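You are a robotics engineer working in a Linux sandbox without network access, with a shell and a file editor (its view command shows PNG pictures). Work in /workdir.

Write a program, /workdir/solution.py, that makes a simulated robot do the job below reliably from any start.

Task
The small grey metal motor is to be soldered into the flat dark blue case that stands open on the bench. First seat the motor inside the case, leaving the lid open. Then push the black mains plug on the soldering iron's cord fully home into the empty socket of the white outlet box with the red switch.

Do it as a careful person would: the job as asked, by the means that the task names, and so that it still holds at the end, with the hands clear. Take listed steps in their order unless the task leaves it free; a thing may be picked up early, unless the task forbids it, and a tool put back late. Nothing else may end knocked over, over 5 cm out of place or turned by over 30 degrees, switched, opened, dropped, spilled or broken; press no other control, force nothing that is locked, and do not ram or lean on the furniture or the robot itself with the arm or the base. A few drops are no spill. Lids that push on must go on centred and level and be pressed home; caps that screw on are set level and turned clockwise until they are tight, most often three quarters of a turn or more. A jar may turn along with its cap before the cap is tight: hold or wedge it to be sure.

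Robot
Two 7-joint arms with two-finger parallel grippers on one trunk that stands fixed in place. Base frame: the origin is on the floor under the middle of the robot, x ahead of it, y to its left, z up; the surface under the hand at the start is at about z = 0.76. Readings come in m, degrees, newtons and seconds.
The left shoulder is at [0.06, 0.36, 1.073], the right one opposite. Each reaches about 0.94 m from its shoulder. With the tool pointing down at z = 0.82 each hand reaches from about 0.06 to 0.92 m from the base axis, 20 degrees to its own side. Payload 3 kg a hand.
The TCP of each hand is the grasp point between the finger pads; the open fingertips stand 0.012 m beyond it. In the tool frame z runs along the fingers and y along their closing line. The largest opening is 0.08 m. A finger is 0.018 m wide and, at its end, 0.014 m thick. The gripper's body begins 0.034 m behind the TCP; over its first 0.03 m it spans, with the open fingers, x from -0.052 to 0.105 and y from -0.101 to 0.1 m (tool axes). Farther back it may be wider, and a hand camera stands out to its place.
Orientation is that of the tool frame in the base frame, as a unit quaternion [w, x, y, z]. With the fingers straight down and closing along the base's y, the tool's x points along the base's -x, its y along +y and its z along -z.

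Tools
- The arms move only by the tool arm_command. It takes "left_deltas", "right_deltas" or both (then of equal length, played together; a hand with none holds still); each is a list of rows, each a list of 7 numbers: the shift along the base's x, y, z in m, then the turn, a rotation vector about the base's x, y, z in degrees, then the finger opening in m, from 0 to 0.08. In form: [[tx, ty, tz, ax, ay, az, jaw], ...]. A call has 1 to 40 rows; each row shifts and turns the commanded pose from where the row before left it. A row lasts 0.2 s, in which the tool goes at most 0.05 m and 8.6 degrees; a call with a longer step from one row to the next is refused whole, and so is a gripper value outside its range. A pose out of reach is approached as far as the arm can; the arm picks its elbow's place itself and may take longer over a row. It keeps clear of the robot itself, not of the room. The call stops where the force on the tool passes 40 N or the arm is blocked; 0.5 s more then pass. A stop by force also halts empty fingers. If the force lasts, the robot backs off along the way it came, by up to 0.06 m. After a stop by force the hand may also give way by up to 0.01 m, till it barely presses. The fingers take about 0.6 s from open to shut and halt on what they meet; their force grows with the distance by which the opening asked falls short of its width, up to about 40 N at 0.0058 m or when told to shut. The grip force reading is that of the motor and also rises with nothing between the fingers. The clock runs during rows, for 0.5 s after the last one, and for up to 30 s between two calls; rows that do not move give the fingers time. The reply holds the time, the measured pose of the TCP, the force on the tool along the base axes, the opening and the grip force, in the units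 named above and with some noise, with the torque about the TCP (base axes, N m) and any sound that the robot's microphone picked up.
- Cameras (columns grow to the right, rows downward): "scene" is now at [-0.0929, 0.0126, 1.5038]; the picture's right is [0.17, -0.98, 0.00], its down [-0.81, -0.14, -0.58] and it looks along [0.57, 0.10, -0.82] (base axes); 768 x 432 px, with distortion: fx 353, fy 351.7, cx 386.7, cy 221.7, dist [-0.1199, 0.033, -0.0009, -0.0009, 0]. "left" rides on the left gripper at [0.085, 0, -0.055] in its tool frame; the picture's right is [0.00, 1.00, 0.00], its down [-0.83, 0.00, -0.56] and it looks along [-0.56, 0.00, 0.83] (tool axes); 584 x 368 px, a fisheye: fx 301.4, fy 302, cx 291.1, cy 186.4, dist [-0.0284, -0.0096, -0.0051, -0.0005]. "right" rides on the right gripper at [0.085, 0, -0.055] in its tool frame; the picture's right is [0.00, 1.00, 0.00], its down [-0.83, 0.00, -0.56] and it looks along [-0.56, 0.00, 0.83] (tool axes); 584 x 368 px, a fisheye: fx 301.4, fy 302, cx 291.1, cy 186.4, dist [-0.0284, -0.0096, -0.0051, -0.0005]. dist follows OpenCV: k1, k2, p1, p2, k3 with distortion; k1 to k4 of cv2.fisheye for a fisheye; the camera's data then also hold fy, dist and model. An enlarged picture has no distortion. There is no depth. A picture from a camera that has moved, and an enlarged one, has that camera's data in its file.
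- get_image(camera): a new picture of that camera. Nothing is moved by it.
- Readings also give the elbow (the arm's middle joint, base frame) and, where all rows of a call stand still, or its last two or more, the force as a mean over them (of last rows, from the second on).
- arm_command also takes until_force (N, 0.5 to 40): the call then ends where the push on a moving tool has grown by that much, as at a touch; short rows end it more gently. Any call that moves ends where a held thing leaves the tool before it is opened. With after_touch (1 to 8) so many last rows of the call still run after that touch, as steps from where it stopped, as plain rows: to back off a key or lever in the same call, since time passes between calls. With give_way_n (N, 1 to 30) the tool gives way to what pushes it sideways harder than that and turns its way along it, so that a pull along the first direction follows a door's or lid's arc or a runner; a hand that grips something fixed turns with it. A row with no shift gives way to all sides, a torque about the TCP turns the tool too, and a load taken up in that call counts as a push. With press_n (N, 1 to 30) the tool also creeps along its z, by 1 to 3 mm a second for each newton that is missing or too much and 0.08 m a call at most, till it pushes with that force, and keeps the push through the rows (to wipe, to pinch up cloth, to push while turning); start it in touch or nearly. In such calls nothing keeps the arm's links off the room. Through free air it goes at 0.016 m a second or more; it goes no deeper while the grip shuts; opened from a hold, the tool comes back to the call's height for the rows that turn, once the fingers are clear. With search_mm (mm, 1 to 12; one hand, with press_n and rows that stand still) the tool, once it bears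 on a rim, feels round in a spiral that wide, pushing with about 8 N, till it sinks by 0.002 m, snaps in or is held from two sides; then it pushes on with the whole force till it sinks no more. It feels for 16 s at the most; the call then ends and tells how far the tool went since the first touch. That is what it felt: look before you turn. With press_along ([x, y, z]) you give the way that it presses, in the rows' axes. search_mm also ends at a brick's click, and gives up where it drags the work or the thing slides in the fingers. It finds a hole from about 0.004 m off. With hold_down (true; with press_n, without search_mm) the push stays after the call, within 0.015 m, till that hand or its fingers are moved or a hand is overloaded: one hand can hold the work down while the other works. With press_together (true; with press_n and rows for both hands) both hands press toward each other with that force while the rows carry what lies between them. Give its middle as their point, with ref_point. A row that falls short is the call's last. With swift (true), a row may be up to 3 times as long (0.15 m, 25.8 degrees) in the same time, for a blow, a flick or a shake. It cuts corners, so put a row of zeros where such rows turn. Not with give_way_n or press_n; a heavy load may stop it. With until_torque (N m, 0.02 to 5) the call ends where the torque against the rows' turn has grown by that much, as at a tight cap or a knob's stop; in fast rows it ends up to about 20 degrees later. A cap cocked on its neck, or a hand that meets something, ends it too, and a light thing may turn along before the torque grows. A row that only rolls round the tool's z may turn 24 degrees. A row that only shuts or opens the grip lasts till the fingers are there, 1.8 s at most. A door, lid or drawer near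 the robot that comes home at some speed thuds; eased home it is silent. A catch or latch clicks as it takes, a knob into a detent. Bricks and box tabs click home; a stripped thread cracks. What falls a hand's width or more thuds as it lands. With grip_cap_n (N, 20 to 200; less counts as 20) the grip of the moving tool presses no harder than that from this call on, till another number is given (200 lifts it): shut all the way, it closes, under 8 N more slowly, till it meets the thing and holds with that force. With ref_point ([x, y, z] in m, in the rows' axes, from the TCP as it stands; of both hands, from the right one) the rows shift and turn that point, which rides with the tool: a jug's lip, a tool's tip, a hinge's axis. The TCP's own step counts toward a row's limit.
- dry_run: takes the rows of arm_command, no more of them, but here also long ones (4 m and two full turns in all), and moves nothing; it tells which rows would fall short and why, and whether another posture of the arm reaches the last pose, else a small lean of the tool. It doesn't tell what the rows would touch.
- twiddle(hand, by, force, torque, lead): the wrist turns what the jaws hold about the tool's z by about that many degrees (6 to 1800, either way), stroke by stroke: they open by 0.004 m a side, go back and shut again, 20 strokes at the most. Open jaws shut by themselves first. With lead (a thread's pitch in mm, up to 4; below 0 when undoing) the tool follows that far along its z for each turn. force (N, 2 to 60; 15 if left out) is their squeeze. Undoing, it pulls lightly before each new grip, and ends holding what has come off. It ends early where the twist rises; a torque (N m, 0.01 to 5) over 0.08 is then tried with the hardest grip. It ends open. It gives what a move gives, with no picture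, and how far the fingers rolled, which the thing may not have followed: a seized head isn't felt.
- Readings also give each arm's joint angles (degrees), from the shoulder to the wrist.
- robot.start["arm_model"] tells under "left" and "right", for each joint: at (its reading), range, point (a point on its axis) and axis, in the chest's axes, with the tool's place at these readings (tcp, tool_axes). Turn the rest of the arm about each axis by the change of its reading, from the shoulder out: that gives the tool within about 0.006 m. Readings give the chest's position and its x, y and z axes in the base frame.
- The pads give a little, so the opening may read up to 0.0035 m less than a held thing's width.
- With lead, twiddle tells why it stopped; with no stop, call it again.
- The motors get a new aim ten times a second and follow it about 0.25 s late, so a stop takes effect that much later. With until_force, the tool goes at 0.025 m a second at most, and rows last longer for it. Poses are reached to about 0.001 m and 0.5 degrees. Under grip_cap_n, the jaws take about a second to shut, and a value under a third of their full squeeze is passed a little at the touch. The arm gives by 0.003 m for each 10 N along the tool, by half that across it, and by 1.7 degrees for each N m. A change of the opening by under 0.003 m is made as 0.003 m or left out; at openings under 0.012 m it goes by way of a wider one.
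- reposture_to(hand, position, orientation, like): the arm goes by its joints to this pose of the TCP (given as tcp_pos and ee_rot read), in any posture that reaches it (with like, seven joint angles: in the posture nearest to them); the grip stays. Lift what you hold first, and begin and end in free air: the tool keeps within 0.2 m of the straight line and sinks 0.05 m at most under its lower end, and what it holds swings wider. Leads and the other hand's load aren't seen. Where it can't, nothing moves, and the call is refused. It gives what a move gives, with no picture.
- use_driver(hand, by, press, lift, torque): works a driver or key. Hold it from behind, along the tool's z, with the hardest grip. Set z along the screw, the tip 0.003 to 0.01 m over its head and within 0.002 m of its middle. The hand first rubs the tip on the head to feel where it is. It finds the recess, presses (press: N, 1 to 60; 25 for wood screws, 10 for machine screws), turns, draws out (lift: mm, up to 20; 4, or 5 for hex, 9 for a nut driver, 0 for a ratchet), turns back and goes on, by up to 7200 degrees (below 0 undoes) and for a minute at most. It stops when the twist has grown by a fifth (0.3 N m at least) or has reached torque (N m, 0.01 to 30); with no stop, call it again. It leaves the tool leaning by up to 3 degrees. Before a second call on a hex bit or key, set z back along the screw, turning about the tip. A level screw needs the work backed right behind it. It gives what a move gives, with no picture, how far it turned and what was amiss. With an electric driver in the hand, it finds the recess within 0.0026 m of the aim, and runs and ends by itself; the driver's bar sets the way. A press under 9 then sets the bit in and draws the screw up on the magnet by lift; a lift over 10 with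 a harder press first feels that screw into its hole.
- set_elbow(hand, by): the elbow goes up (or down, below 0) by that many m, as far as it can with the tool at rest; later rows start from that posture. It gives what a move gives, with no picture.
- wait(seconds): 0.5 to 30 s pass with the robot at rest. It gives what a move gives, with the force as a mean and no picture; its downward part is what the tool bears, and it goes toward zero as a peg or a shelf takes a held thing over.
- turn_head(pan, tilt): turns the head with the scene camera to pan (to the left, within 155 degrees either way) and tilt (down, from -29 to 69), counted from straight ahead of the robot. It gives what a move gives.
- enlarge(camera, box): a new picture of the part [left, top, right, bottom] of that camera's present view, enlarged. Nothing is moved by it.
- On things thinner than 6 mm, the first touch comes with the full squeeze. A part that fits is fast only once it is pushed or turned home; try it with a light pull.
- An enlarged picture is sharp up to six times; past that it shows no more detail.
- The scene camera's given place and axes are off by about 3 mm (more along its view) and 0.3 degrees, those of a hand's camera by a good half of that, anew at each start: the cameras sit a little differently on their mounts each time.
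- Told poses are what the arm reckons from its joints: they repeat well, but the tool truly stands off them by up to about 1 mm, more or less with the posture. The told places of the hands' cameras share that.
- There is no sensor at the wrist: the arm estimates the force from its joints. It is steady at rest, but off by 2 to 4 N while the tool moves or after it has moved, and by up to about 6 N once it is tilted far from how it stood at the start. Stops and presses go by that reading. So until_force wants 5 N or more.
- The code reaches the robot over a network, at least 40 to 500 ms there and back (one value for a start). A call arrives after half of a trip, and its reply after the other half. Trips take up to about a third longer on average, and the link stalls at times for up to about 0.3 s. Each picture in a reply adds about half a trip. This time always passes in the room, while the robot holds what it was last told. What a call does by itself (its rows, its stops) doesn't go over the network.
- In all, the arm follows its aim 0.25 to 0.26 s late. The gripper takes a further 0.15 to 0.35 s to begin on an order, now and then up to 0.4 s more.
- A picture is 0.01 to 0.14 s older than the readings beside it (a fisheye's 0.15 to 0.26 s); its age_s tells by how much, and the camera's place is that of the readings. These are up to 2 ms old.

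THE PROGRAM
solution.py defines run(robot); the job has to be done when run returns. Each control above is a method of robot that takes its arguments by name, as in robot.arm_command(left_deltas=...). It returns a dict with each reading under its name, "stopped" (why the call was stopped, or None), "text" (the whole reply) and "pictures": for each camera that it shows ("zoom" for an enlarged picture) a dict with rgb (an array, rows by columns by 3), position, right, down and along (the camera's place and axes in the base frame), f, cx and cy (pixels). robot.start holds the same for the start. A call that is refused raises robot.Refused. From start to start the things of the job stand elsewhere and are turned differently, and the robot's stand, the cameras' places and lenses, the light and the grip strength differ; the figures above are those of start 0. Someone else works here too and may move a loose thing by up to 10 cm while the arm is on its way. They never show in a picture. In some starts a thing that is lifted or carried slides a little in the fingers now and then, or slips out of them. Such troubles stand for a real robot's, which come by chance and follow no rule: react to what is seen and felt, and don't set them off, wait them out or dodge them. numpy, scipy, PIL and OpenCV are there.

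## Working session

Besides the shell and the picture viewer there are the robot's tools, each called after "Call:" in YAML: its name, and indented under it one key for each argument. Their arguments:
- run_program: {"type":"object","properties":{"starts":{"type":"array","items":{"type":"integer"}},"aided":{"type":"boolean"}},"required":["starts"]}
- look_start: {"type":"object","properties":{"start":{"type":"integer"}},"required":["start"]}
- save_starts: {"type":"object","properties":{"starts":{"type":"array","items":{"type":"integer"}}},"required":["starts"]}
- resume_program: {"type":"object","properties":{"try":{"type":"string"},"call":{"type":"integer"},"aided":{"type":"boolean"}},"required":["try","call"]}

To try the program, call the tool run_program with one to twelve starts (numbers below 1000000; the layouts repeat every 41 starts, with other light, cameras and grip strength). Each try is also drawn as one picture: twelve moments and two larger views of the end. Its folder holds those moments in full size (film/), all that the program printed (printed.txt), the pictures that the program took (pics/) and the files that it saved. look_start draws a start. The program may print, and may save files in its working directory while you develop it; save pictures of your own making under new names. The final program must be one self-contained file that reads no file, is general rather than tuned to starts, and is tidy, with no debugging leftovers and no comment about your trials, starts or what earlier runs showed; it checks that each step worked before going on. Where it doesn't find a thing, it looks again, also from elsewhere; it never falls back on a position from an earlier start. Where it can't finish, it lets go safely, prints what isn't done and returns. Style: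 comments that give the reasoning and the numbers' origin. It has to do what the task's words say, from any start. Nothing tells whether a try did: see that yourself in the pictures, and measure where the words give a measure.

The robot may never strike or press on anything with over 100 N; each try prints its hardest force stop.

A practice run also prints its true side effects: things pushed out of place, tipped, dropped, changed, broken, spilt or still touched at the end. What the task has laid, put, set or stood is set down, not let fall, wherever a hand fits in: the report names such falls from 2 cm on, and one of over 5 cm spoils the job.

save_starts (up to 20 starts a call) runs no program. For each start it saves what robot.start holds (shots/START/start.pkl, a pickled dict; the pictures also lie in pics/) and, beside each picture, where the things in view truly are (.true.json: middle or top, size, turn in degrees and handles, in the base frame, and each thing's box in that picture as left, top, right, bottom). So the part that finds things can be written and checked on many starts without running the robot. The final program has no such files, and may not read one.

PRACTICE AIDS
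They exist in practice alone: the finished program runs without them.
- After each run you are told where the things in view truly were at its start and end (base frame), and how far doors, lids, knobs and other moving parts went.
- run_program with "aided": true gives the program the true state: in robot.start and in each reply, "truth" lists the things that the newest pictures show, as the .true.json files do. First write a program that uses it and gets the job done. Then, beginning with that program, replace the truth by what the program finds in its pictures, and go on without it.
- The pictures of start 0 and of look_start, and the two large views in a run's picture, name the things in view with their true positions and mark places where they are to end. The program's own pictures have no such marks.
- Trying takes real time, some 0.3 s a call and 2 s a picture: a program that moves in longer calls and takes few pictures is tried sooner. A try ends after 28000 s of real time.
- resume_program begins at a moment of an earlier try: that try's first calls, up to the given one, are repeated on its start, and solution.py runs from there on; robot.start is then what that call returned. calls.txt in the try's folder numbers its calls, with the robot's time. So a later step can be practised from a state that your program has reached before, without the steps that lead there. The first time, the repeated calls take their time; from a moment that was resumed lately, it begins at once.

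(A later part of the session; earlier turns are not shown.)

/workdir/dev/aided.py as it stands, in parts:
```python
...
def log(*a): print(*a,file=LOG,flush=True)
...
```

Call:
run_program:
  starts: [1,4,6,8,9,12,15,17,21,23]
  aided: true

```text
start 1: the program crashed; ended at 246 s after 181 calls; force stops 0; side effects: iron plug is still touched; picture: runs/017_start1/film.png
truly, at the start (base frame, m): small motor middle [0.337, 0.071, 0.77], turned 11.0 degrees; flat bit case middle [0.607, 0.088, 0.768], turned -162.0 degrees; soldering iron plug middle [0.696, 0.156, 0.781], turned -80.0 degrees; socket middle [0.885, 0.04, 0.79], turned -90.0 degrees; blue bottle cap middle [0.75, -0.295, 0.871], turned -90.0 degrees; steel parts dish middle [0.67, -0.18, 0.77], turned -90.0 degrees; white solvent dish middle [0.59, -0.29, 0.777], turned -90.0 degrees; bit case lid middle [0.649, 0.102, 0.816], turned to 95.0 degrees (shut 0.0, open 95.0); alcohol bottle middle [0.75, -0.295, 0.818], turned -90.0 degrees; soldering iron cord middle [0.593, 0.296, 0.764]; large screwdriver middle [0.71, 0.335, 0.771], turned -15.0 degrees; spliced stiff wire middle [0.772, -0.194, 0.763], turned -82.0 degrees; test lamp middle [0.84, -0.145, 0.784], turned -85.0 degrees; nipper handle middle [0.715, 0.34, 0.778], turned to 29.8 degrees (shut 0.0, open 30.0); wire nippers middle [0.708, 0.387, 0.767], turned 5.0 degrees; small screwdriver middle [0.733, 0.292, 0.767], turned -18.0 degrees
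truly, at the end (base frame, m): small motor middle [0.606, 0.084, 0.775], turned 19.0 degrees; flat bit case middle [0.607, 0.088, 0.768], turned -162.0 degrees; soldering iron plug middle [0.885, 0.04, 0.804], turned -90.0 degrees; socket middle [0.885, 0.04, 0.79], turned -90.0 degrees; bench outlet switch middle [0.886, -0.026, 0.796], turned to -12.0 degrees (shut -12.0, open 12.0); blue bottle cap middle [0.75, -0.295, 0.871], turned -90.0 degrees; test lamp middle [0.84, -0.145, 0.784], turned -85.0 degrees; rusty old soldering tip middle [0.936, 0.226, 0.767], turned -145.0 degrees; black bit tray middle [0.922, 0.237, 0.772], turned -93.0 degrees; worn soldering tip middle [0.934, 0.236, 0.767], turned -143.0 degrees; worn soldering tip middle [0.904, 0.242, 0.767], turned -113.0 degrees; alcohol bottle middle [0.75, -0.295, 0.818], turned -90.0 degrees; soldering iron stand middle [1.028, 0.203, 0.803], turned -82.0 degrees; bit case lid middle [0.649, 0.102, 0.816], turned to 95.0 degrees (shut 0.0, open 95.0); black spare capacitor middle [1.074, -0.106, 0.831], turned 0.0 degrees; stand solder reel middle [1.03, 0.225, 0.812], turned to 0.0 degrees (shut -720.0, open 720.0)
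truly, parts that move: bit case lid turns from 0 (shut) to 95 (open) degrees: 95 at the start, 95 to 95 on the way, 95 at the end; nipper handle turns from 0 (shut) to 30 (open) degrees: 29.8 at the start, 29.8 to 29.8 on the way, 29.8 at the end; iron temperature wheel turns from -125 (shut) to 125 (open) degrees: 25 at the start, 25 to 25 on the way, 25 at the end; bench outlet switch turns from -12 (shut) to 12 (open) degrees: -12 at the start, -12 to -12 on the way, -12 at the end; stand solder reel turns from -720 (shut) to 720 (open) degrees: 0 at the start, 0 to 0 on the way, 0 at the end
Setback: motor moved
held -19; held -2; held 17; held 41; Traceback (most recent call last):
  File "<frozen runpy>", line 203, in _run_module_as_main
  File "<frozen runpy>", line 88, in _run_code
  File "solution.py", line 1021, in run
    J=Job(robot); J.work()
                  ~~~~~~^^
  File "solution.py", line 898, in work
    self.seat_motor() if "motor" in left[0] else self.plug_in()
                                                 ~~~~~~~~~~~~^^
  File "solution.py", line 871, in plug_in
    if self.press_home(hand, held, rest_load):
       ~~~~~~~~~~~~~~~^^^^^^^^^^^^^^^^^^^^^^^
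  File "solution.py", line 838, in press_home
    self.note("pushed", hand, rig.snapped)
    ~~~~~~~~~^^^^^^^^^^^^^^^^^^^^^^^^^^^^^
  File "solution.py", line 1003, in _note
    log('  ',what,*[np.round(x,4) for x in a])
                    ~~~~~~~~^^^^^
    return _wrapfunc(a, 'round', decimals=decimals, out=out)
    return _wrapit(obj, method, *args, **kwds)
    result = getattr(arr, method)(*args, **kwds)
numpy._core._exceptions._UFuncOutputCastingError: Cannot cast ufunc 'multiply' output from dtype('float64') to dtype('bool') with casting rule 'same_kind'

start 4: the program crashed; ended at 353 s after 293 calls; force stops 0; side effects: iron plug is still touched; picture: runs/017_start4/film.png
truly, at the start (base frame, m): small motor middle [0.727, 0.226, 0.77], turned 87.0 degrees; flat bit case middle [0.669, -0.038, 0.768], turned -46.0 degrees; soldering iron plug middle [0.714, 0.081, 0.781], turned -106.0 degrees; socket middle [0.885, 0.04, 0.79], turned -90.0 degrees; blue bottle cap middle [0.75, -0.295, 0.871], turned -90.0 degrees; soldering iron cord middle [0.599, 0.287, 0.764]; large screwdriver middle [0.71, 0.335, 0.771], turned -15.0 degrees; bit case lid middle [0.639, -0.007, 0.816], turned to 95.0 degrees (shut 0.0, open 95.0); white solvent dish middle [0.59, -0.29, 0.777], turned -90.0 degrees; steel parts dish middle [0.67, -0.18, 0.77], turned -90.0 degrees; alcohol bottle middle [0.75, -0.295, 0.818], turned -90.0 degrees; nipper handle middle [0.715, 0.34, 0.778], turned to 29.8 degrees (shut 0.0, open 30.0); small screwdriver middle [0.733, 0.292, 0.767], turned -18.0 degrees; wire nippers middle [0.708, 0.387, 0.767], turned 5.0 degrees; spliced stiff wire middle [0.772, -0.194, 0.763], turned -82.0 degrees; red test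 probe middle [0.77, 0.368, 0.77], turned -137.0 degrees
truly, at the end (base frame, m): small motor middle [0.682, -0.044, 0.774], turned -46.0 degrees; flat bit case middle [0.669, -0.038, 0.768], turned -46.0 degrees; soldering iron plug middle [0.885, 0.04, 0.804], turned -90.0 degrees; socket middle [0.885, 0.04, 0.79], turned -90.0 degrees; bench outlet switch middle [0.886, -0.026, 0.796], turned to -12.0 degrees (shut -12.0, open 12.0); blue bottle cap middle [0.75, -0.295, 0.871], turned -90.0 degrees; test lamp middle [0.84, -0.145, 0.784], turned -85.0 degrees; rusty old soldering tip middle [0.936, 0.226, 0.767], turned -145.0 degrees; black bit tray middle [0.922, 0.237, 0.772], turned -93.0 degrees; worn soldering tip middle [0.904, 0.242, 0.767], turned -113.0 degrees; worn soldering tip middle [0.934, 0.236, 0.767], turned -143.0 degrees; alcohol bottle middle [0.75, -0.295, 0.818], turned -90.0 degrees; soldering iron stand middle [1.028, 0.203, 0.803], turned -82.0 degrees; bit case lid middle [0.639, -0.007, 0.816], turned to 95.0 degrees (shut 0.0, open 95.0); black spare capacitor middle [1.074, -0.106, 0.831], turned 0.0 degrees; stand solder reel middle [1.03, 0.225, 0.812], turned to 0.0 degrees (shut -720.0, open 720.0)
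truly, parts that move: bit case lid turns from 0 (shut) to 95 (open) degrees: 95 at the start, 95 to 95 on the way, 95 at the end; nipper handle turns from 0 (shut) to 30 (open) degrees: 29.8 at the start, 29.8 to 29.8 on the way, 29.8 at the end; iron temperature wheel turns from -125 (shut) to 125 (open) degrees: 25 at the start, 25 to 25 on the way, 25 at the end; tweezer leaf turns from 0 (shut) to 3 (open) degrees: 3.2 at the start, 3.2 to 3.2 on the way, 3.2 at the end; bench outlet switch turns from -12 (shut) to 12 (open) degrees: -12 at the start, -12 to -12 on the way, -12 at the end; stand solder reel turns from -720 (shut) to 720 (open) degrees: 0 at the start, 0 to 0 on the way, 0 at the end
Setback: stopped in row 7 (left hand): the held thing left the tool; the commanded pose is now the measured one
Setback: stopped in row 7 (left hand): the held thing left the tool; the commanded pose is now the measured one
Setback: the fingers met something above the plug
Setback: the fingers met something above the plug
Setback: the fingers met something above the plug
Setback: the fingers met something above the plug
held 37; Traceback (most recent call last):
  File "<frozen runpy>", line 203, in _run_module_as_main
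  File "<frozen runpy>", line 88, in _run_code
  File "solution.py", line 1021, in run
    J=Job(robot); J.work()
                  ~~~~~~^^
  File "solution.py", line 898, in work
    self.seat_motor() if "motor" in left[0] else self.plug_in()
                                                 ~~~~~~~~~~~~^^
  File "solution.py", line 871, in plug_in
    if self.press_home(hand, held, rest_load):
       ~~~~~~~~~~~~~~~^^^^^^^^^^^^^^^^^^^^^^^
  File "solution.py", line 838, in press_home
    self.note("pushed", hand, rig.snapped)
    ~~~~~~~~~^^^^^^^^^^^^^^^^^^^^^^^^^^^^^
  File "solution.py", line 1003, in _note
    log('  ',what,*[np.round(x,4) for x in a])
                    ~~~~~~~~^^^^^
    return _wrapfunc(a, 'round', decimals=decimals, out=out)
    return _wrapit(obj, method, *args, **kwds)
    result = getattr(arr, method)(*args, **kwds)
numpy._core._exceptions._UFuncOutputCastingError: Cannot cast ufunc 'multiply' output from dtype('float64') to dtype('bool') with casting rule 'same_kind'

start 6: the program ran to its end; ended at 129 s after 187 calls; force stops 0; side effects: none; picture: runs/017_start6/film.png
truly, at the start (base frame, m): small motor middle [0.418, 0.036, 0.77], turned -72.0 degrees; flat bit case middle [0.67, -0.024, 0.768], turned 55.0 degrees; soldering iron plug middle [0.748, -0.127, 0.781], turned -121.0 degrees; socket middle [0.885, -0.01, 0.79], turned -90.0 degrees; bit case lid middle [0.645, -0.06, 0.816], turned to 95.0 degrees (shut 0.0, open 95.0); white solvent dish middle [0.59, -0.34, 0.777], turned -90.0 degrees; steel parts dish middle [0.67, -0.23, 0.77], turned -90.0 degrees; blue bottle cap middle [0.75, -0.345, 0.871], turned -90.0 degrees; soldering iron cord middle [0.605, 0.21, 0.765]; large screwdriver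 middle [0.71, 0.285, 0.771], turned -15.0 degrees; alcohol bottle middle [0.75, -0.345, 0.818], turned -90.0 degrees; spliced stiff wire middle [0.772, -0.244, 0.763], turned -82.0 degrees; nipper handle middle [0.715, 0.29, 0.778], turned to 29.8 degrees (shut 0.0, open 30.0); small screwdriver middle [0.733, 0.242, 0.767], turned -18.0 degrees; wire nippers middle [0.708, 0.337, 0.767], turned 5.0 degrees; test lamp middle [0.84, -0.195, 0.784], turned -85.0 degrees
truly, at the end (base frame, m): small motor middle [0.673, -0.022, 0.775], turned -125.0 degrees; flat bit case middle [0.672, -0.024, 0.768], turned 55.0 degrees; soldering iron plug middle [0.834, 0.063, 0.775], turned -61.0 degrees; socket middle [0.885, -0.01, 0.79], turned -90.0 degrees; blue bottle cap middle [0.75, -0.345, 0.871], turned -90.0 degrees; bit case lid middle [0.647, -0.06, 0.816], turned to 93.7 degrees (shut 0.0, open 95.0); soldering iron cord middle [0.619, 0.251, 0.768]; steel parts dish middle [0.67, -0.23, 0.77], turned -90.0 degrees; large screwdriver middle [0.71, 0.285, 0.771], turned -15.0 degrees; white solvent dish middle [0.59, -0.34, 0.777], turned -90.0 degrees; nipper handle middle [0.715, 0.29, 0.778], turned to 29.8 degrees (shut 0.0, open 30.0); alcohol bottle middle [0.75, -0.345, 0.818], turned -90.0 degrees; small screwdriver middle [0.733, 0.242, 0.767], turned -18.0 degrees; spliced stiff wire middle [0.772, -0.244, 0.763], turned -82.0 degrees; wire nippers middle [0.708, 0.337, 0.767], turned 5.0 degrees; red test probe middle [0.77, 0.319, 0.77], turned -137.0 degrees
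truly, parts that move: bit case lid turns from 0 (shut) to 95 (open) degrees: 95 at the start, 93.4 to 95 on the way, 93.7 at the end; nipper handle turns from 0 (shut) to 30 (open) degrees: 29.8 at the start, 29.8 to 29.8 on the way, 29.8 at the end; iron temperature wheel turns from -125 (shut) to 125 (open) degrees: 25 at the start, 25 to 25 on the way, 25 at the end; bench outlet switch turns from -12 (shut) to 12 (open) degrees: -12 at the start, -12 to -12 on the way, -12 at the end; tweezer leaf turns from 0 (shut) to 3 (open) degrees: 3.2 at the start, 3.2 to 3.2 on the way, 3.2 at the end; cells drawer slides from 0 (shut) to 105 (open) mm: 0 at the start, 0 to 0 on the way, 0 at the end; capacitors drawer slides from 0 (shut) to 105 (open) mm: 0 at the start, 0 to 0 on the way, 0 at the end; salvage drawer slides from 0 (shut) to 105 (open) mm: 0 at the start, 0 to 0 on the way, 0 at the end
held -14; held 0; Setback: stopped in row 3 (right hand): the arm was blocked (forearm on something outside); the commanded pose is now the measured one
Setback: found no way to take the plug
Setback: found no way to take the plug
Setback: found no way to take the plug
Setback: found no way to take the plug
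Setback: found no way to take the plug
Setback: found no way to take the plug
Setback: found no way to take the plug
Not done: the plug isn't home in the socket

start 8: the program crashed; ended at 117 s after 93 calls; force stops 0; side effects: iron plug is still touched; picture: runs/017_start8/film.png
truly, at the start (base frame, m): small motor middle [0.676, 0.219, 0.77], turned 176.0 degrees; flat bit case middle [0.571, 0.004, 0.768], turned 169.0 degrees; soldering iron plug middle [0.659, 0.088, 0.781], turned 145.0 degrees; socket middle [0.885, 0.09, 0.79], turned -90.0 degrees; blue bottle cap middle [0.75, -0.245, 0.871], turned -90.0 degrees; bit case lid middle [0.614, -0.005, 0.816], turned to 95.0 degrees (shut 0.0, open 95.0); white solvent dish middle [0.59, -0.24, 0.777], turned -90.0 degrees; steel parts dish middle [0.67, -0.13, 0.77], turned -90.0 degrees; alcohol bottle middle [0.75, -0.245, 0.818], turned -90.0 degrees; spliced stiff wire middle [0.772, -0.144, 0.763], turned -82.0 degrees; soldering iron cord middle [0.607, 0.347, 0.765]; large screwdriver middle [0.71, 0.385, 0.771], turned -15.0 degrees; test lamp middle [0.84, -0.095, 0.784], turned -85.0 degrees; nipper handle middle [0.715, 0.39, 0.778], turned to 29.8 degrees (shut 0.0, open 30.0); wire nippers middle [0.708, 0.437, 0.767], turned 5.0 degrees; small screwdriver middle [0.733, 0.342, 0.767], turned -18.0 degrees
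truly, at the end (base frame, m): small motor middle [0.572, 0.03, 0.775], turned -10.0 degrees; flat bit case middle [0.571, 0.004, 0.768], turned 169.0 degrees; soldering iron plug middle [0.885, 0.09, 0.804], turned -90.0 degrees; socket middle [0.885, 0.09, 0.79], turned -90.0 degrees; bench outlet switch middle [0.886, 0.024, 0.796], turned to -12.0 degrees (shut -12.0, open 12.0); blue bottle cap middle [0.75, -0.245, 0.871], turned -90.0 degrees; test lamp middle [0.84, -0.095, 0.784], turned -85.0 degrees; rusty old soldering tip middle [0.936, 0.277, 0.767], turned -145.0 degrees; black bit tray middle [0.922, 0.287, 0.772], turned -93.0 degrees; alcohol bottle middle [0.75, -0.245, 0.818], turned -90.0 degrees; worn soldering tip middle [0.904, 0.292, 0.767], turned -113.0 degrees; worn soldering tip middle [0.934, 0.286, 0.767], turned -143.0 degrees; soldering iron stand middle [1.028, 0.253, 0.803], turned -82.0 degrees; black spare capacitor middle [1.074, -0.055, 0.831], turned 0.0 degrees; stand solder reel middle [1.03, 0.276, 0.812], turned to 0.0 degrees (shut -720.0, open 720.0); spliced stiff wire middle [0.772, -0.144, 0.763], turned -82.0 degrees
truly, parts that move: bit case lid turns from 0 (shut) to 95 (open) degrees: 95 at the start, 95 to 95 on the way, 95 at the end; nipper handle turns from 0 (shut) to 30 (open) degrees: 29.8 at the start, 29.8 to 29.8 on the way, 29.8 at the end; iron temperature wheel turns from -125 (shut) to 125 (open) degrees: 25 at the start, 25 to 25 on the way, 25 at the end; bench outlet switch turns from -12 (shut) to 12 (open) degrees: -12 at the start, -12 to -12 on the way, -12 at the end; tweezer leaf turns from 0 (shut) to 3 (open) degrees: 3.2 at the start, 3.2 to 3.2 on the way, 3.2 at the end; stand solder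 reel turns from -720 (shut) to 720 (open) degrees: 0 at the start, 0 to 0 on the way, 0 at the end; cells drawer slides from 0 (shut) to 105 (open) mm: 0 at the start, 0 to 0 on the way, 0 at the end
held 25; Traceback (most recent call last):
  File "<frozen runpy>", line 203, in _run_module_as_main
  File "<frozen runpy>", line 88, in _run_code
  File "solution.py", line 1021, in run
    J=Job(robot); J.work()
                  ~~~~~~^^
  File "solution.py", line 898, in work
    self.seat_motor() if "motor" in left[0] else self.plug_in()
                                                 ~~~~~~~~~~~~^^
  File "solution.py", line 871, in plug_in
    if self.press_home(hand, held, rest_load):
       ~~~~~~~~~~~~~~~^^^^^^^^^^^^^^^^^^^^^^^
  File "solution.py", line 838, in press_home
    self.note("pushed", hand, rig.snapped)
    ~~~~~~~~~^^^^^^^^^^^^^^^^^^^^^^^^^^^^^
  File "solution.py", line 1003, in _note
    log('  ',what,*[np.round(x,4) for x in a])
                    ~~~~~~~~^^^^^
    return _wrapfunc(a, 'round', decimals=decimals, out=out)
    return _wrapit(obj, method, *args, **kwds)
    result = getattr(arr, method)(*args, **kwds)
numpy._core._exceptions._UFuncOutputCastingError: Cannot cast ufunc 'multiply' output from dtype('float64') to dtype('bool') with casting rule 'same_kind'

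start 9: the program crashed; ended at 109 s after 90 calls; force stops 0; side effects: iron plug is still touched; picture: runs/017_start9/film.png
truly, at the start (base frame, m): small motor middle [0.292, 0.055, 0.77], turned -71.0 degrees; flat bit case middle [0.71, 0.073, 0.768], turned 12.0 degrees; soldering iron plug middle [0.66, -0.068, 0.781], turned -89.0 degrees; socket middle [0.885, 0.04, 0.79], turned -90.0 degrees; blue bottle cap middle [0.75, -0.295, 0.871], turned -90.0 degrees; steel parts dish middle [0.67, -0.18, 0.77], turned -90.0 degrees; soldering iron cord middle [0.566, 0.253, 0.765]; alcohol bottle middle [0.75, -0.295, 0.818], turned -90.0 degrees; white solvent dish middle [0.59, -0.29, 0.777], turned -90.0 degrees; large screwdriver middle [0.71, 0.335, 0.771], turned -15.0 degrees; spliced stiff wire middle [0.772, -0.194, 0.763], turned -82.0 degrees; bit case lid middle [0.667, 0.063, 0.816], turned to 95.0 degrees (shut 0.0, open 95.0); nipper handle middle [0.715, 0.34, 0.778], turned to 29.8 degrees (shut 0.0, open 30.0); small screwdriver middle [0.733, 0.292, 0.767], turned -18.0 degrees; test lamp middle [0.84, -0.145, 0.784], turned -85.0 degrees; wire nippers middle [0.708, 0.387, 0.767], turned 5.0 degrees
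truly, at the end (base frame, m): small motor middle [0.722, 0.077, 0.775], turned 12.0 degrees; flat bit case middle [0.71, 0.072, 0.768], turned 13.0 degrees; soldering iron plug middle [0.885, 0.04, 0.804], turned -90.0 degrees; socket middle [0.885, 0.04, 0.79], turned -90.0 degrees; bench outlet switch middle [0.886, -0.026, 0.796], turned to -12.0 degrees (shut -12.0, open 12.0); blue bottle cap middle [0.75, -0.295, 0.871], turned -90.0 degrees; bit case lid middle [0.689, 0.068, 0.812], turned to 61.8 degrees (shut 0.0, open 95.0); test lamp middle [0.84, -0.145, 0.784], turned -85.0 degrees; rusty old soldering tip middle [0.936, 0.226, 0.767], turned -145.0 degrees; black bit tray middle [0.922, 0.237, 0.772], turned -93.0 degrees; worn soldering tip middle [0.904, 0.242, 0.767], turned -113.0 degrees; worn soldering tip middle [0.934, 0.236, 0.767], turned -143.0 degrees; alcohol bottle middle [0.75, -0.295, 0.818], turned -90.0 degrees; soldering iron stand middle [1.028, 0.203, 0.803], turned -82.0 degrees; black spare capacitor middle [1.074, -0.106, 0.831], turned 0.0 degrees; stand solder reel middle [1.03, 0.225, 0.812], turned to 0.0 degrees (shut -720.0, open 720.0)
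truly, parts that move: bit case lid turns from 0 (shut) to 95 (open) degrees: 95 at the start, 61.8 to 95 on the way, 61.8 at the end; nipper handle turns from 0 (shut) to 30 (open) degrees: 29.8 at the start, 29.8 to 29.8 on the way, 29.8 at the end; bench outlet switch turns from -12 (shut) to 12 (open) degrees: -12 at the start, -12 to -12 on the way, -12 at the end; iron temperature wheel turns from -125 (shut) to 125 (open) degrees: 25 at the start, 25 to 25 on the way, 25 at the end; stand solder reel turns from -720 (shut) to 720 (open) degrees: 0 at the start, 0 to 0 on the way, 0 at the end; cells drawer slides from 0 (shut) to 105 (open) mm: 0 at the start, 0 to 0 on the way, 0 at the end
held 32; Traceback (most recent call last):
  File "<frozen runpy>", line 203, in _run_module_as_main
  File "<frozen runpy>", line 88, in _run_code
  File "solution.py", line 1021, in run
    J=Job(robot); J.work()
                  ~~~~~~^^
  File "solution.py", line 898, in work
    self.seat_motor() if "motor" in left[0] else self.plug_in()
                                                 ~~~~~~~~~~~~^^
  File "solution.py", line 871, in plug_in
    if self.press_home(hand, held, rest_load):
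       ~~~~~~~~~~~~~~~^^^^^^^^^^^^^^^^^^^^^^^
  File "solution.py", line 838, in press_home
    self.note("pushed", hand, rig.snapped)
    ~~~~~~~~~^^^^^^^^^^^^^^^^^^^^^^^^^^^^^
  File "solution.py", line 1003, in _note
    log('  ',what,*[np.round(x,4) for x in a])
                    ~~~~~~~~^^^^^
    return _wrapfunc(a, 'round', decimals=decimals, out=out)
    return _wrapit(obj, method, *args, **kwds)
    result = getattr(arr, method)(*args, **kwds)
numpy._core._exceptions._UFuncOutputCastingError: Cannot cast ufunc 'multiply' output from dtype('float64') to dtype('bool') with casting rule 'same_kind'

start 12: the program ran to its end; ended at 147 s after 182 calls; force stops 0; side effects: none; picture: runs/017_start12/film.png
truly, at the start (base frame, m): small motor middle [0.469, 0.207, 0.77], turned -134.0 degrees; flat bit case middle [0.612, -0.053, 0.768], turned 67.0 degrees; soldering iron plug middle [0.742, -0.038, 0.781], turned -68.0 degrees; socket middle [0.885, 0.04, 0.79], turned -90.0 degrees; bit case lid middle [0.595, -0.094, 0.816], turned to 95.0 degrees (shut 0.0, open 95.0); white solvent dish middle [0.59, -0.29, 0.777], turned -90.0 degrees; blue bottle cap middle [0.75, -0.295, 0.871], turned -90.0 degrees; steel parts dish middle [0.67, -0.18, 0.77], turned -90.0 degrees; large screwdriver middle [0.71, 0.335, 0.771], turned -15.0 degrees; nipper handle middle [0.715, 0.34, 0.778], turned to 29.8 degrees (shut 0.0, open 30.0); soldering iron cord middle [0.597, 0.262, 0.765]; alcohol bottle middle [0.75, -0.295, 0.818], turned -90.0 degrees; small screwdriver middle [0.733, 0.292, 0.767], turned -18.0 degrees; wire nippers middle [0.708, 0.387, 0.767], turned 5.0 degrees; red test probe middle [0.77, 0.368, 0.77], turned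 -137.0 degrees; spliced stiff wire middle [0.772, -0.194, 0.763], turned -82.0 degrees
truly, at the end (base frame, m): small motor middle [0.616, -0.053, 0.775], turned -113.0 degrees; flat bit case middle [0.612, -0.053, 0.768], turned 67.0 degrees; soldering iron plug middle [0.78, -0.029, 0.777], turned -52.0 degrees; socket middle [0.885, 0.04, 0.79], turned -90.0 degrees; bit case lid middle [0.595, -0.094, 0.816], turned to 95.0 degrees (shut 0.0, open 95.0); blue bottle cap middle [0.75, -0.295, 0.871], turned -90.0 degrees; soldering iron cord middle [0.609, 0.264, 0.769]; steel parts dish middle [0.67, -0.18, 0.77], turned -90.0 degrees; large screwdriver middle [0.71, 0.335, 0.771], turned -15.0 degrees; white solvent dish middle [0.59, -0.29, 0.777], turned -90.0 degrees; nipper handle middle [0.715, 0.34, 0.778], turned to 29.8 degrees (shut 0.0, open 30.0); alcohol bottle middle [0.75, -0.295, 0.818], turned -90.0 degrees; small screwdriver middle [0.733, 0.292, 0.767], turned -18.0 degrees; spliced stiff wire middle [0.772, -0.194, 0.763], turned -82.0 degrees; wire nippers middle [0.708, 0.387, 0.767], turned 5.0 degrees; red test probe middle [0.77, 0.368, 0.77], turned -137.0 degrees
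truly, parts that move: bit case lid turns from 0 (shut) to 95 (open) degrees: 95 at the start, 95 to 95 on the way, 95 at the end; nipper handle turns from 0 (shut) to 30 (open) degrees: 29.8 at the start, 29.8 to 29.8 on the way, 29.8 at the end; iron temperature wheel turns from -125 (shut) to 125 (open) degrees: 25 at the start, 25 to 25 on the way, 25 at the end; tweezer leaf turns from 0 (shut) to 3 (open) degrees: 3.2 at the start, 3.2 to 3.2 on the way, 3.2 at the end; bench outlet switch turns from -12 (shut) to 12 (open) degrees: -12 at the start, -12 to -12 on the way, -12 at the end; multimeter dial turns from -150 (shut) to 150 (open) degrees: -60 at the start, -60 to -60 on the way, -60 at the end; cells drawer slides from 0 (shut) to 105 (open) mm: 0 at the start, 0 to 0 on the way, 0 at the end; capacitors drawer slides from 0 (shut) to 105 (open) mm: 0 at the start, 0 to 0 on the way, 0 at the end
Setback: stopped in row 6 (left hand): the held thing left the tool; the commanded pose is now the measured one
Setback: stopped in row 6 (left hand): the held thing left the tool; the commanded pose is now the measured one
Setback: found no way to take the plug
Setback: found no way to take the plug
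Setback: found no way to take the plug
Setback: found no way to take the plug
Setback: found no way to take the plug
Setback: found no way to take the plug
Not done: the plug isn't home in the socket

start 15: the program crashed; ended at 150 s after 147 calls; force stops 0; side effects: iron plug is still touched; picture: runs/017_start15/film.png
truly, at the start (base frame, m): small motor middle [0.348, 0.189, 0.77], turned -104.0 degrees; flat bit case middle [0.645, -0.104, 0.768], turned -119.0 degrees; soldering iron plug middle [0.718, 0.007, 0.781], turned 126.0 degrees; socket middle [0.885, -0.06, 0.79], turned -90.0 degrees; large screwdriver middle [0.71, 0.235, 0.771], turned -15.0 degrees; blue bottle cap middle [0.75, -0.395, 0.871], turned -90.0 degrees; soldering iron cord middle [0.613, 0.194, 0.764]; nipper handle middle [0.715, 0.24, 0.778], turned to 29.8 degrees (shut 0.0, open 30.0); wire nippers middle [0.708, 0.287, 0.767], turned 5.0 degrees; alcohol bottle middle [0.75, -0.395, 0.818], turned -90.0 degrees; white solvent dish middle [0.59, -0.39, 0.777], turned -90.0 degrees; small screwdriver middle [0.733, 0.192, 0.767], turned -18.0 degrees; steel parts dish middle [0.67, -0.28, 0.77], turned -90.0 degrees; black meter lead middle [0.673, 0.431, 0.763]; black test probe middle [0.759, 0.339, 0.766], turned 10.0 degrees; red test probe middle [0.77, 0.268, 0.77], turned -137.0 degrees
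truly, at the end (base frame, m): small motor middle [0.641, -0.104, 0.775], turned -119.0 degrees; flat bit case middle [0.645, -0.104, 0.768], turned -119.0 degrees; soldering iron plug middle [0.882, -0.06, 0.817], turned -90.0 degrees; socket middle [0.885, -0.06, 0.79], turned -90.0 degrees; bench outlet switch middle [0.886, -0.126, 0.796], turned to -12.0 degrees (shut -12.0, open 12.0); test lamp middle [0.84, -0.245, 0.784], turned -85.0 degrees; bit case lid middle [0.666, -0.066, 0.816], turned to 95.0 degrees (shut 0.0, open 95.0); rusty old soldering tip middle [0.936, 0.126, 0.767], turned -145.0 degrees; black bit tray middle [0.922, 0.137, 0.772], turned -93.0 degrees; worn soldering tip middle [0.904, 0.142, 0.767], turned -113.0 degrees; worn soldering tip middle [0.934, 0.136, 0.767], turned -143.0 degrees; soldering iron stand middle [1.028, 0.103, 0.803], turned -82.0 degrees; old toothbrush middle [0.793, 0.254, 0.767], turned -37.0 degrees; stand solder reel middle [1.03, 0.125, 0.812], turned to 0.0 degrees (shut -720.0, open 720.0); red test probe middle [0.77, 0.268, 0.77], turned -137.0 degrees; nipper handle middle [0.715, 0.24, 0.778], turned to 29.8 degrees (shut 0.0, open 30.0)
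truly, parts that move: nipper handle turns from 0 (shut) to 30 (open) degrees: 29.8 at the start, 29.8 to 29.8 on the way, 29.8 at the end; bit case lid turns from 0 (shut) to 95 (open) degrees: 95 at the start, 95 to 95 on the way, 95 at the end; iron temperature wheel turns from -125 (shut) to 125 (open) degrees: 25 at the start, 25 to 25 on the way, 25 at the end; bench outlet switch turns from -12 (shut) to 12 (open) degrees: -12 at the start, -12 to -12 on the way, -12 at the end; tweezer leaf turns from 0 (shut) to 3 (open) degrees: 3.2 at the start, 3.2 to 3.2 on the way, 3.2 at the end; stand solder reel turns from -720 (shut) to 720 (open) degrees: 0 at the start, 0 to 0 on the way, 0 at the end
held -5; held 38; Traceback (most recent call last):
  File "<frozen runpy>", line 203, in _run_module_as_main
  File "<frozen runpy>", line 88, in _run_code
  File "solution.py", line 1021, in run
    J=Job(robot); J.work()
                  ~~~~~~^^
  File "solution.py", line 898, in work
    self.seat_motor() if "motor" in left[0] else self.plug_in()
                                                 ~~~~~~~~~~~~^^
  File "solution.py", line 871, in plug_in
    if self.press_home(hand, held, rest_load):
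       ~~~~~~~~~~~~~~~^^^^^^^^^^^^^^^^^^^^^^^
  File "solution.py", line 838, in press_home
    self.note("pushed", hand, rig.snapped)
    ~~~~~~~~~^^^^^^^^^^^^^^^^^^^^^^^^^^^^^
  File "solution.py", line 1003, in _note
    log('  ',what,*[np.round(x,4) for x in a])
                    ~~~~~~~~^^^^^
    return _wrapfunc(a, 'round', decimals=decimals, out=out)
    return _wrapit(obj, method, *args, **kwds)
    result = getattr(arr, method)(*args, **kwds)
numpy._core._exceptions._UFuncOutputCastingError: Cannot cast ufunc 'multiply' output from dtype('float64') to dtype('bool') with casting rule 'same_kind'

start 17: the program crashed; ended at 184 s after 116 calls; force stops 0; side effects: iron plug is still touched; picture: runs/017_start17/film.png
truly, at the start (base frame, m): small motor middle [0.415, 0.155, 0.77], turned -146.0 degrees; flat bit case middle [0.742, -0.155, 0.768], turned 167.0 degrees; soldering iron plug middle [0.616, -0.067, 0.781], turned 108.0 degrees; socket middle [0.935, -0.11, 0.79], turned -90.0 degrees; large screwdriver middle [0.76, 0.185, 0.771], turned -15.0 degrees; soldering iron cord middle [0.642, 0.14, 0.765]; nipper handle middle [0.765, 0.19, 0.778], turned to 29.8 degrees (shut 0.0, open 30.0); small screwdriver middle [0.783, 0.142, 0.767], turned -18.0 degrees; wire nippers middle [0.758, 0.237, 0.767], turned 5.0 degrees; white solvent dish middle [0.64, -0.44, 0.777], turned -90.0 degrees; steel parts dish middle [0.72, -0.33, 0.77], turned -90.0 degrees; red test probe middle [0.82, 0.218, 0.77], turned -137.0 degrees; old toothbrush middle [0.843, 0.204, 0.767], turned -37.0 degrees; black test probe middle [0.809, 0.289, 0.766], turned 10.0 degrees; blue bottle cap middle [0.8, -0.445, 0.871], turned -90.0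 degrees; red meter plug middle [0.83, 0.342, 0.793], turned -87.0 degrees
truly, at the end (base frame, m): small motor middle [0.739, -0.153, 0.775], turned 169.0 degrees; flat bit case middle [0.742, -0.155, 0.768], turned 167.0 degrees; soldering iron plug middle [0.935, -0.11, 0.804], turned -90.0 degrees; socket middle [0.935, -0.11, 0.79], turned -90.0 degrees; bench outlet switch middle [0.936, -0.176, 0.796], turned to -12.0 degrees (shut -12.0, open 12.0); bit case lid middle [0.785, -0.165, 0.816], turned to 95.0 degrees (shut 0.0, open 95.0); test lamp middle [0.89, -0.295, 0.784], turned -85.0 degrees; rusty old soldering tip middle [0.986, 0.076, 0.767], turned -145.0 degrees; black bit tray middle [0.972, 0.087, 0.772], turned -93.0 degrees; worn soldering tip middle [0.954, 0.092, 0.767], turned -113.0 degrees; worn soldering tip middle [0.984, 0.086, 0.767], turned -143.0 degrees; nipper handle middle [0.765, 0.19, 0.778], turned to 29.8 degrees (shut 0.0, open 30.0); soldering iron stand middle [1.078, 0.053, 0.803], turned -82.0 degrees; red test probe middle [0.82, 0.218, 0.77], turned -137.0 degrees; small screwdriver middle [0.783, 0.142, 0.767], turned -18.0 degrees; stand solder reel middle [1.08, 0.075, 0.812], turned to 0.0 degrees (shut -720.0, open 720.0)
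truly, parts that move: nipper handle turns from 0 (shut) to 30 (open) degrees: 29.8 at the start, 29.8 to 29.8 on the way, 29.8 at the end; bit case lid turns from 0 (shut) to 95 (open) degrees: 95 at the start, 95 to 95 on the way, 95 at the end; tweezer leaf turns from 0 (shut) to 3 (open) degrees: 3.2 at the start, 3.2 to 3.2 on the way, 3.2 at the end; bench outlet switch turns from -12 (shut) to 12 (open) degrees: -12 at the start, -12 to -12 on the way, -12 at the end; stand solder reel turns from -720 (shut) to 720 (open) degrees: 0 at the start, 0 to 0 on the way, 0 at the end
Setback: motor moved
held 39; Traceback (most recent call last):
  File "<frozen runpy>", line 203, in _run_module_as_main
  File "<frozen runpy>", line 88, in _run_code
  File "solution.py", line 1021, in run
    J=Job(robot); J.work()
                  ~~~~~~^^
  File "solution.py", line 898, in work
    self.seat_motor() if "motor" in left[0] else self.plug_in()
                                                 ~~~~~~~~~~~~^^
  File "solution.py", line 871, in plug_in
    if self.press_home(hand, held, rest_load):
       ~~~~~~~~~~~~~~~^^^^^^^^^^^^^^^^^^^^^^^
  File "solution.py", line 838, in press_home
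    self.note("pushed", hand, rig.snapped)
    ~~~~~~~~~^^^^^^^^^^^^^^^^^^^^^^^^^^^^^
  File "solution.py", line 1003, in _note
    log('  ',what,*[np.round(x,4) for x in a])
                    ~~~~~~~~^^^^^
    return _wrapfunc(a, 'round', decimals=decimals, out=out)
    return _wrapit(obj, method, *args, **kwds)
    result = getattr(arr, method)(*args, **kwds)
numpy._core._exceptions._UFuncOutputCastingError: Cannot cast ufunc 'multiply' output from dtype('float64') to dtype('bool') with casting rule 'same_kind'

start 21: the program crashed; ended at 120 s after 105 calls; force stops 0; side effects: iron plug is still touched; picture: runs/017_start21/film.png
truly, at the start (base frame, m): small motor middle [0.698, 0.089, 0.771], turned 115.0 degrees; flat bit case middle [0.694, -0.017, 0.768], turned -146.0 degrees; soldering iron plug middle [0.654, 0.091, 0.781], turned -17.0 degrees; socket middle [0.885, 0.04, 0.79], turned -90.0 degrees; blue bottle cap middle [0.75, -0.295, 0.871], turned -90.0 degrees; soldering iron cord middle [0.595, 0.283, 0.764]; large screwdriver middle [0.71, 0.335, 0.771], turned -15.0 degrees; white solvent dish middle [0.59, -0.29, 0.777], turned -90.0 degrees; alcohol bottle middle [0.75, -0.295, 0.818], turned -90.0 degrees; steel parts dish middle [0.67, -0.18, 0.77], turned -90.0 degrees; nipper handle middle [0.715, 0.34, 0.778], turned to 29.8 degrees (shut 0.0, open 30.0); small screwdriver middle [0.733, 0.292, 0.767], turned -18.0 degrees; wire nippers middle [0.708, 0.387, 0.767], turned 5.0 degrees; spliced stiff wire middle [0.772, -0.194, 0.763], turned -82.0 degrees; bit case lid middle [0.73, 0.008, 0.816], turned to 95.0 degrees (shut 0.0, open 95.0); test lamp middle [0.84, -0.145, 0.784], turned -85.0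 degrees
truly, at the end (base frame, m): small motor middle [0.716, -0.008, 0.775], turned -55.0 degrees; flat bit case middle [0.694, -0.017, 0.768], turned -146.0 degrees; soldering iron plug middle [0.885, 0.04, 0.804], turned 90.0 degrees; socket middle [0.885, 0.04, 0.79], turned -90.0 degrees; bench outlet switch middle [0.886, -0.026, 0.796], turned to -12.0 degrees (shut -12.0, open 12.0); bit case lid middle [0.73, 0.008, 0.816], turned to 95.0 degrees (shut 0.0, open 95.0); blue bottle cap middle [0.75, -0.295, 0.871], turned -90.0 degrees; test lamp middle [0.84, -0.145, 0.784], turned -85.0 degrees; rusty old soldering tip middle [0.936, 0.226, 0.767], turned -145.0 degrees; black bit tray middle [0.922, 0.237, 0.772], turned -93.0 degrees; worn soldering tip middle [0.904, 0.242, 0.767], turned -113.0 degrees; worn soldering tip middle [0.934, 0.236, 0.767], turned -143.0 degrees; alcohol bottle middle [0.75, -0.295, 0.818], turned -90.0 degrees; soldering iron stand middle [1.028, 0.203, 0.803], turned -82.0 degrees; black spare capacitor middle [1.074, -0.106, 0.831], turned 0.0 degrees; stand solder reel middle [1.03, 0.225, 0.812], turned to 0.0 degrees (shut -720.0, open 720.0)
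truly, parts that move: nipper handle turns from 0 (shut) to 30 (open) degrees: 29.8 at the start, 29.8 to 29.8 on the way, 29.8 at the end; bit case lid turns from 0 (shut) to 95 (open) degrees: 95 at the start, 95 to 95 on the way, 95 at the end; iron temperature wheel turns from -125 (shut) to 125 (open) degrees: 25 at the start, 25 to 25 on the way, 25 at the end; bench outlet switch turns from -12 (shut) to 12 (open) degrees: -12 at the start, -12 to -12 on the way, -12 at the end; tweezer leaf turns from 0 (shut) to 3 (open) degrees: 3.2 at the start, 3.2 to 3.2 on the way, 3.2 at the end; stand solder reel turns from -720 (shut) to 720 (open) degrees: 0 at the start, 0 to 0 on the way, 0 at the end
held 30; Traceback (most recent call last):
  File "<frozen runpy>", line 203, in _run_module_as_main
  File "<frozen runpy>", line 88, in _run_code
  File "solution.py", line 1021, in run
    J=Job(robot); J.work()
                  ~~~~~~^^
  File "solution.py", line 898, in work
    self.seat_motor() if "motor" in left[0] else self.plug_in()
                                                 ~~~~~~~~~~~~^^
  File "solution.py", line 871, in plug_in
    if self.press_home(hand, held, rest_load):
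       ~~~~~~~~~~~~~~~^^^^^^^^^^^^^^^^^^^^^^^
  File "solution.py", line 838, in press_home
    self.note("pushed", hand, rig.snapped)
    ~~~~~~~~~^^^^^^^^^^^^^^^^^^^^^^^^^^^^^
  File "solution.py", line 1003, in _note
    log('  ',what,*[np.round(x,4) for x in a])
                    ~~~~~~~~^^^^^
    return _wrapfunc(a, 'round', decimals=decimals, out=out)
    return _wrapit(obj, method, *args, **kwds)
    result = getattr(arr, method)(*args, **kwds)
numpy._core._exceptions._UFuncOutputCastingError: Cannot cast ufunc 'multiply' output from dtype('float64') to dtype('bool') with casting rule 'same_kind'

start 23: the program crashed; ended at 111 s after 90 calls; force stops 0; side effects: iron plug is still touched; picture: runs/017_start23/film.png
truly, at the start (base frame, m): small motor middle [0.658, 0.058, 0.77], turned -28.0 degrees; flat bit case middle [0.799, 0.051, 0.768], turned 66.0 degrees; soldering iron plug middle [0.672, 0.144, 0.781], turned -66.0 degrees; socket middle [0.935, 0.09, 0.79], turned -90.0 degrees; blue bottle cap middle [0.8, -0.245, 0.871], turned -90.0 degrees; large screwdriver middle [0.76, 0.385, 0.771], turned -15.0 degrees; soldering iron cord middle [0.628, 0.331, 0.765]; white solvent dish middle [0.64, -0.24, 0.777], turned -90.0 degrees; alcohol bottle middle [0.8, -0.245, 0.818], turned -90.0 degrees; steel parts dish middle [0.72, -0.13, 0.77], turned -90.0 degrees; nipper handle middle [0.766, 0.39, 0.778], turned to 29.8 degrees (shut 0.0, open 30.0); wire nippers middle [0.758, 0.437, 0.767], turned 5.0 degrees; small screwdriver middle [0.783, 0.342, 0.767], turned -18.0 degrees; bit case lid middle [0.781, 0.011, 0.816], turned to 95.0 degrees (shut 0.0, open 95.0); spliced stiff wire middle [0.822, -0.144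, 0.763], turned -82.0 degrees; red test probe middle [0.82, 0.418, 0.77], turned -137.0 degrees
truly, at the end (base frame, m): small motor middle [0.801, 0.055, 0.775], turned -89.0 degrees; flat bit case middle [0.799, 0.051, 0.768], turned 66.0 degrees; soldering iron plug middle [0.935, 0.09, 0.804], turned -90.0 degrees; socket middle [0.935, 0.09, 0.79], turned -90.0 degrees; bench outlet switch middle [0.936, 0.024, 0.796], turned to -12.0 degrees (shut -12.0, open 12.0); blue bottle cap middle [0.8, -0.245, 0.871], turned -90.0 degrees; bit case lid middle [0.781, 0.011, 0.816], turned to 95.0 degrees (shut 0.0, open 95.0); test lamp middle [0.89, -0.095, 0.784], turned -85.0 degrees; rusty old soldering tip middle [0.986, 0.276, 0.767], turned -145.0 degrees; black bit tray middle [0.972, 0.287, 0.772], turned -93.0 degrees; alcohol bottle middle [0.8, -0.245, 0.818], turned -90.0 degrees; worn soldering tip middle [0.954, 0.292, 0.767], turned -113.0 degrees; worn soldering tip middle [0.984, 0.286, 0.767], turned -143.0 degrees; soldering iron stand middle [1.078, 0.253, 0.803], turned -82.0 degrees; spliced stiff wire middle [0.822, -0.144, 0.763], turned -82.0 degrees; stand solder reel middle [1.08, 0.275, 0.812], turned to 0.0 degrees (shut -720.0, open 720.0)
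truly, parts that move: nipper handle turns from 0 (shut) to 30 (open) degrees: 29.8 at the start, 29.8 to 29.8 on the way, 29.8 at the end; bit case lid turns from 0 (shut) to 95 (open) degrees: 95 at the start, 95 to 95 on the way, 95 at the end; iron temperature wheel turns from -125 (shut) to 125 (open) degrees: 25 at the start, 25 to 25 on the way, 25 at the end; bench outlet switch turns from -12 (shut) to 12 (open) degrees: -12 at the start, -12 to -12 on the way, -12 at the end; stand solder reel turns from -720 (shut) to 720 (open) degrees: 0 at the start, 0 to 0 on the way, 0 at the end
held 45; Traceback (most recent call last):
  File "<frozen runpy>", line 203, in _run_module_as_main
  File "<frozen runpy>", line 88, in _run_code
  File "solution.py", line 1021, in run
    J=Job(robot); J.work()
                  ~~~~~~^^
  File "solution.py", line 898, in work
    self.seat_motor() if "motor" in left[0] else self.plug_in()
                                                 ~~~~~~~~~~~~^^
  File "solution.py", line 871, in plug_in
    if self.press_home(hand, held, rest_load):
       ~~~~~~~~~~~~~~~^^^^^^^^^^^^^^^^^^^^^^^
  File "solution.py", line 838, in press_home
    self.note("pushed", hand, rig.snapped)
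    ~~~~~~~~~^^^^^^^^^^^^^^^^^^^^^^^^^^^^^
  File "solution.py", line 1003, in _note
    log('  ',what,*[np.round(x,4) for x in a])
                    ~~~~~~~~^^^^^
    return _wrapfunc(a, 'round', decimals=decimals, out=out)
    return _wrapit(obj, method, *args, **kwds)
    result = getattr(arr, method)(*args, **kwds)
numpy._core._exceptions._UFuncOutputCastingError: Cannot cast ufunc 'multiply' output from dtype('float64') to dtype('bool') with casting rule 'same_kind'
```

```bash
cd /workdir && sed -i 's/np.round(x,4) for x in a/np.round(np.asarray(x,float),4) for x in a/' dev/aided.py && cat > dev/lg.py <<'E'
import sys,re
# lg.py try from to [what]: compact log
f=sys.argv[1]; a,b=int(sys.argv[2]),int(sys.argv[3]); what=sys.argv[4] if len(sys.argv)>4 else 'P'
n=0
for l in open(f'/workdir/runs/{f}/log.txt').read().replace('\n ',' ').split('\n'):
    m=re.match(r'(\d+) ',l)
    if m: n=int(m.group(1))
    if a<=n<=b:
        if m:
            head,rest=l.split(' M ',1); M,rest=rest.split(' P ',1); P,C=rest.split(' C ',1)
            l=head+(' M'+M if 'M' in what else '')+(' P'+P if 'P' in what else '')+(' C'+C if 'C' in what else C[C.index(')')+1:])
        print(re.sub(r'0\.(\d)',r'.\1',re.sub(r' +',' ',l)).replace(', ',' ').replace('[ ','[').replace(' ]',']')[:230])
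E
grep -n '!!\|^plan' runs/017_start12/log.txt | cut -c1-150 | head -20; grep -n '!!\|^plan' runs/017_start4/log.txt | cut -c1-150 | head -40
```

```text
5:plan 1076 1s left 0.83 0.04 [ 46. -20.] [ 67. -20.] 0.89
8:plan 1076 1s left 0.77 0.04 [ 46. -20.] [ 67. -20.] 0.89
22:plan 140 3s left 0.98 0.05 [22. 20.] [ 0. 32.] 0.89
25:plan 140 1s left 0.70 0.05 [22. 32.] [ 0. 32.] 0.89
31:!! 75 arm_command ['stopped in row 6 (left hand): the held thing left the tool; the commanded pose is now the measured one']
38:plan 16 1s left 1.08 0.05 [24.  9.] [ 0. 59.] 0.89
41:plan 16 0s left 0.96 0.05 [24.  9.] [ 0. 59.] 0.89
47:!! 106 arm_command ['stopped in row 6 (left hand): the held thing left the tool; the commanded pose is now the measured one']
52:plan 0 0s None
53:plan 0 0s None
54:plan 0 0s None
55:plan 0 0s None
56:plan 0 0s None
57:plan 0 0s None
5:plan 192 11s left 1.57 0.04 [87.  0.] [-46.   0.] 0.89
8:plan 192 1s left 0.93 0.04 [ 87. -10.] [-46. -10.] 0.89
14:!! 47 arm_command ['stopped in row 7 (left hand): the held thing left the tool; the commanded pose is now the measured one']
19:plan 200 11s left 1.56 0.04 [84.  0.] [-46.   0.] 0.89
22:plan 200 1s left 0.93 0.04 [ 84. -10.] [-46. -10.] 0.89
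28:!! 88 arm_command ['stopped in row 7 (left hand): the held thing left the tool; the commanded pose is now the measured one']
33:plan 240 15s left 1.54 0.04 [84.  0.] [-46.   0.] 0.89
36:plan 240 1s left 0.91 0.04 [ 84. -10.] [-46. -10.] 0.89
50:plan 28 1s left 2.67 0.043 [-16. -25.] [ 0. 32.] 0.89
53:plan 28 1s left 2.58 0.043 [-16. -25.] [ 0. 32.] 0.89
60:plan 28 1s left 3.17 0.043 [-16. -25.] [ 0. 32.] 0.89
63:plan 28 1s left 3.08 0.043 [-16. -25.] [ 0. 32.] 0.89
70:plan 28 1s left 3.73 0.05 [-17. -25.] [ 0. 32.] 0.89
73:plan 28 1s left 3.64 0.05 [-17. -25.] [ 0. 32.] 0.89
80:plan 20 1s left 0.85 0.05 [-16. -12.] [ 0. 38.] 0.89
83:plan 20 1s left 0.75 0.05 [-16. -12.] [ 0. 38.] 0.89
90:plan 20 1s left 1.35 0.05 [-16. -12.] [ 0. 38.] 0.89
93:plan 20 1s left 1.25 0.05 [-16. -12.] [ 0. 38.] 0.89
```

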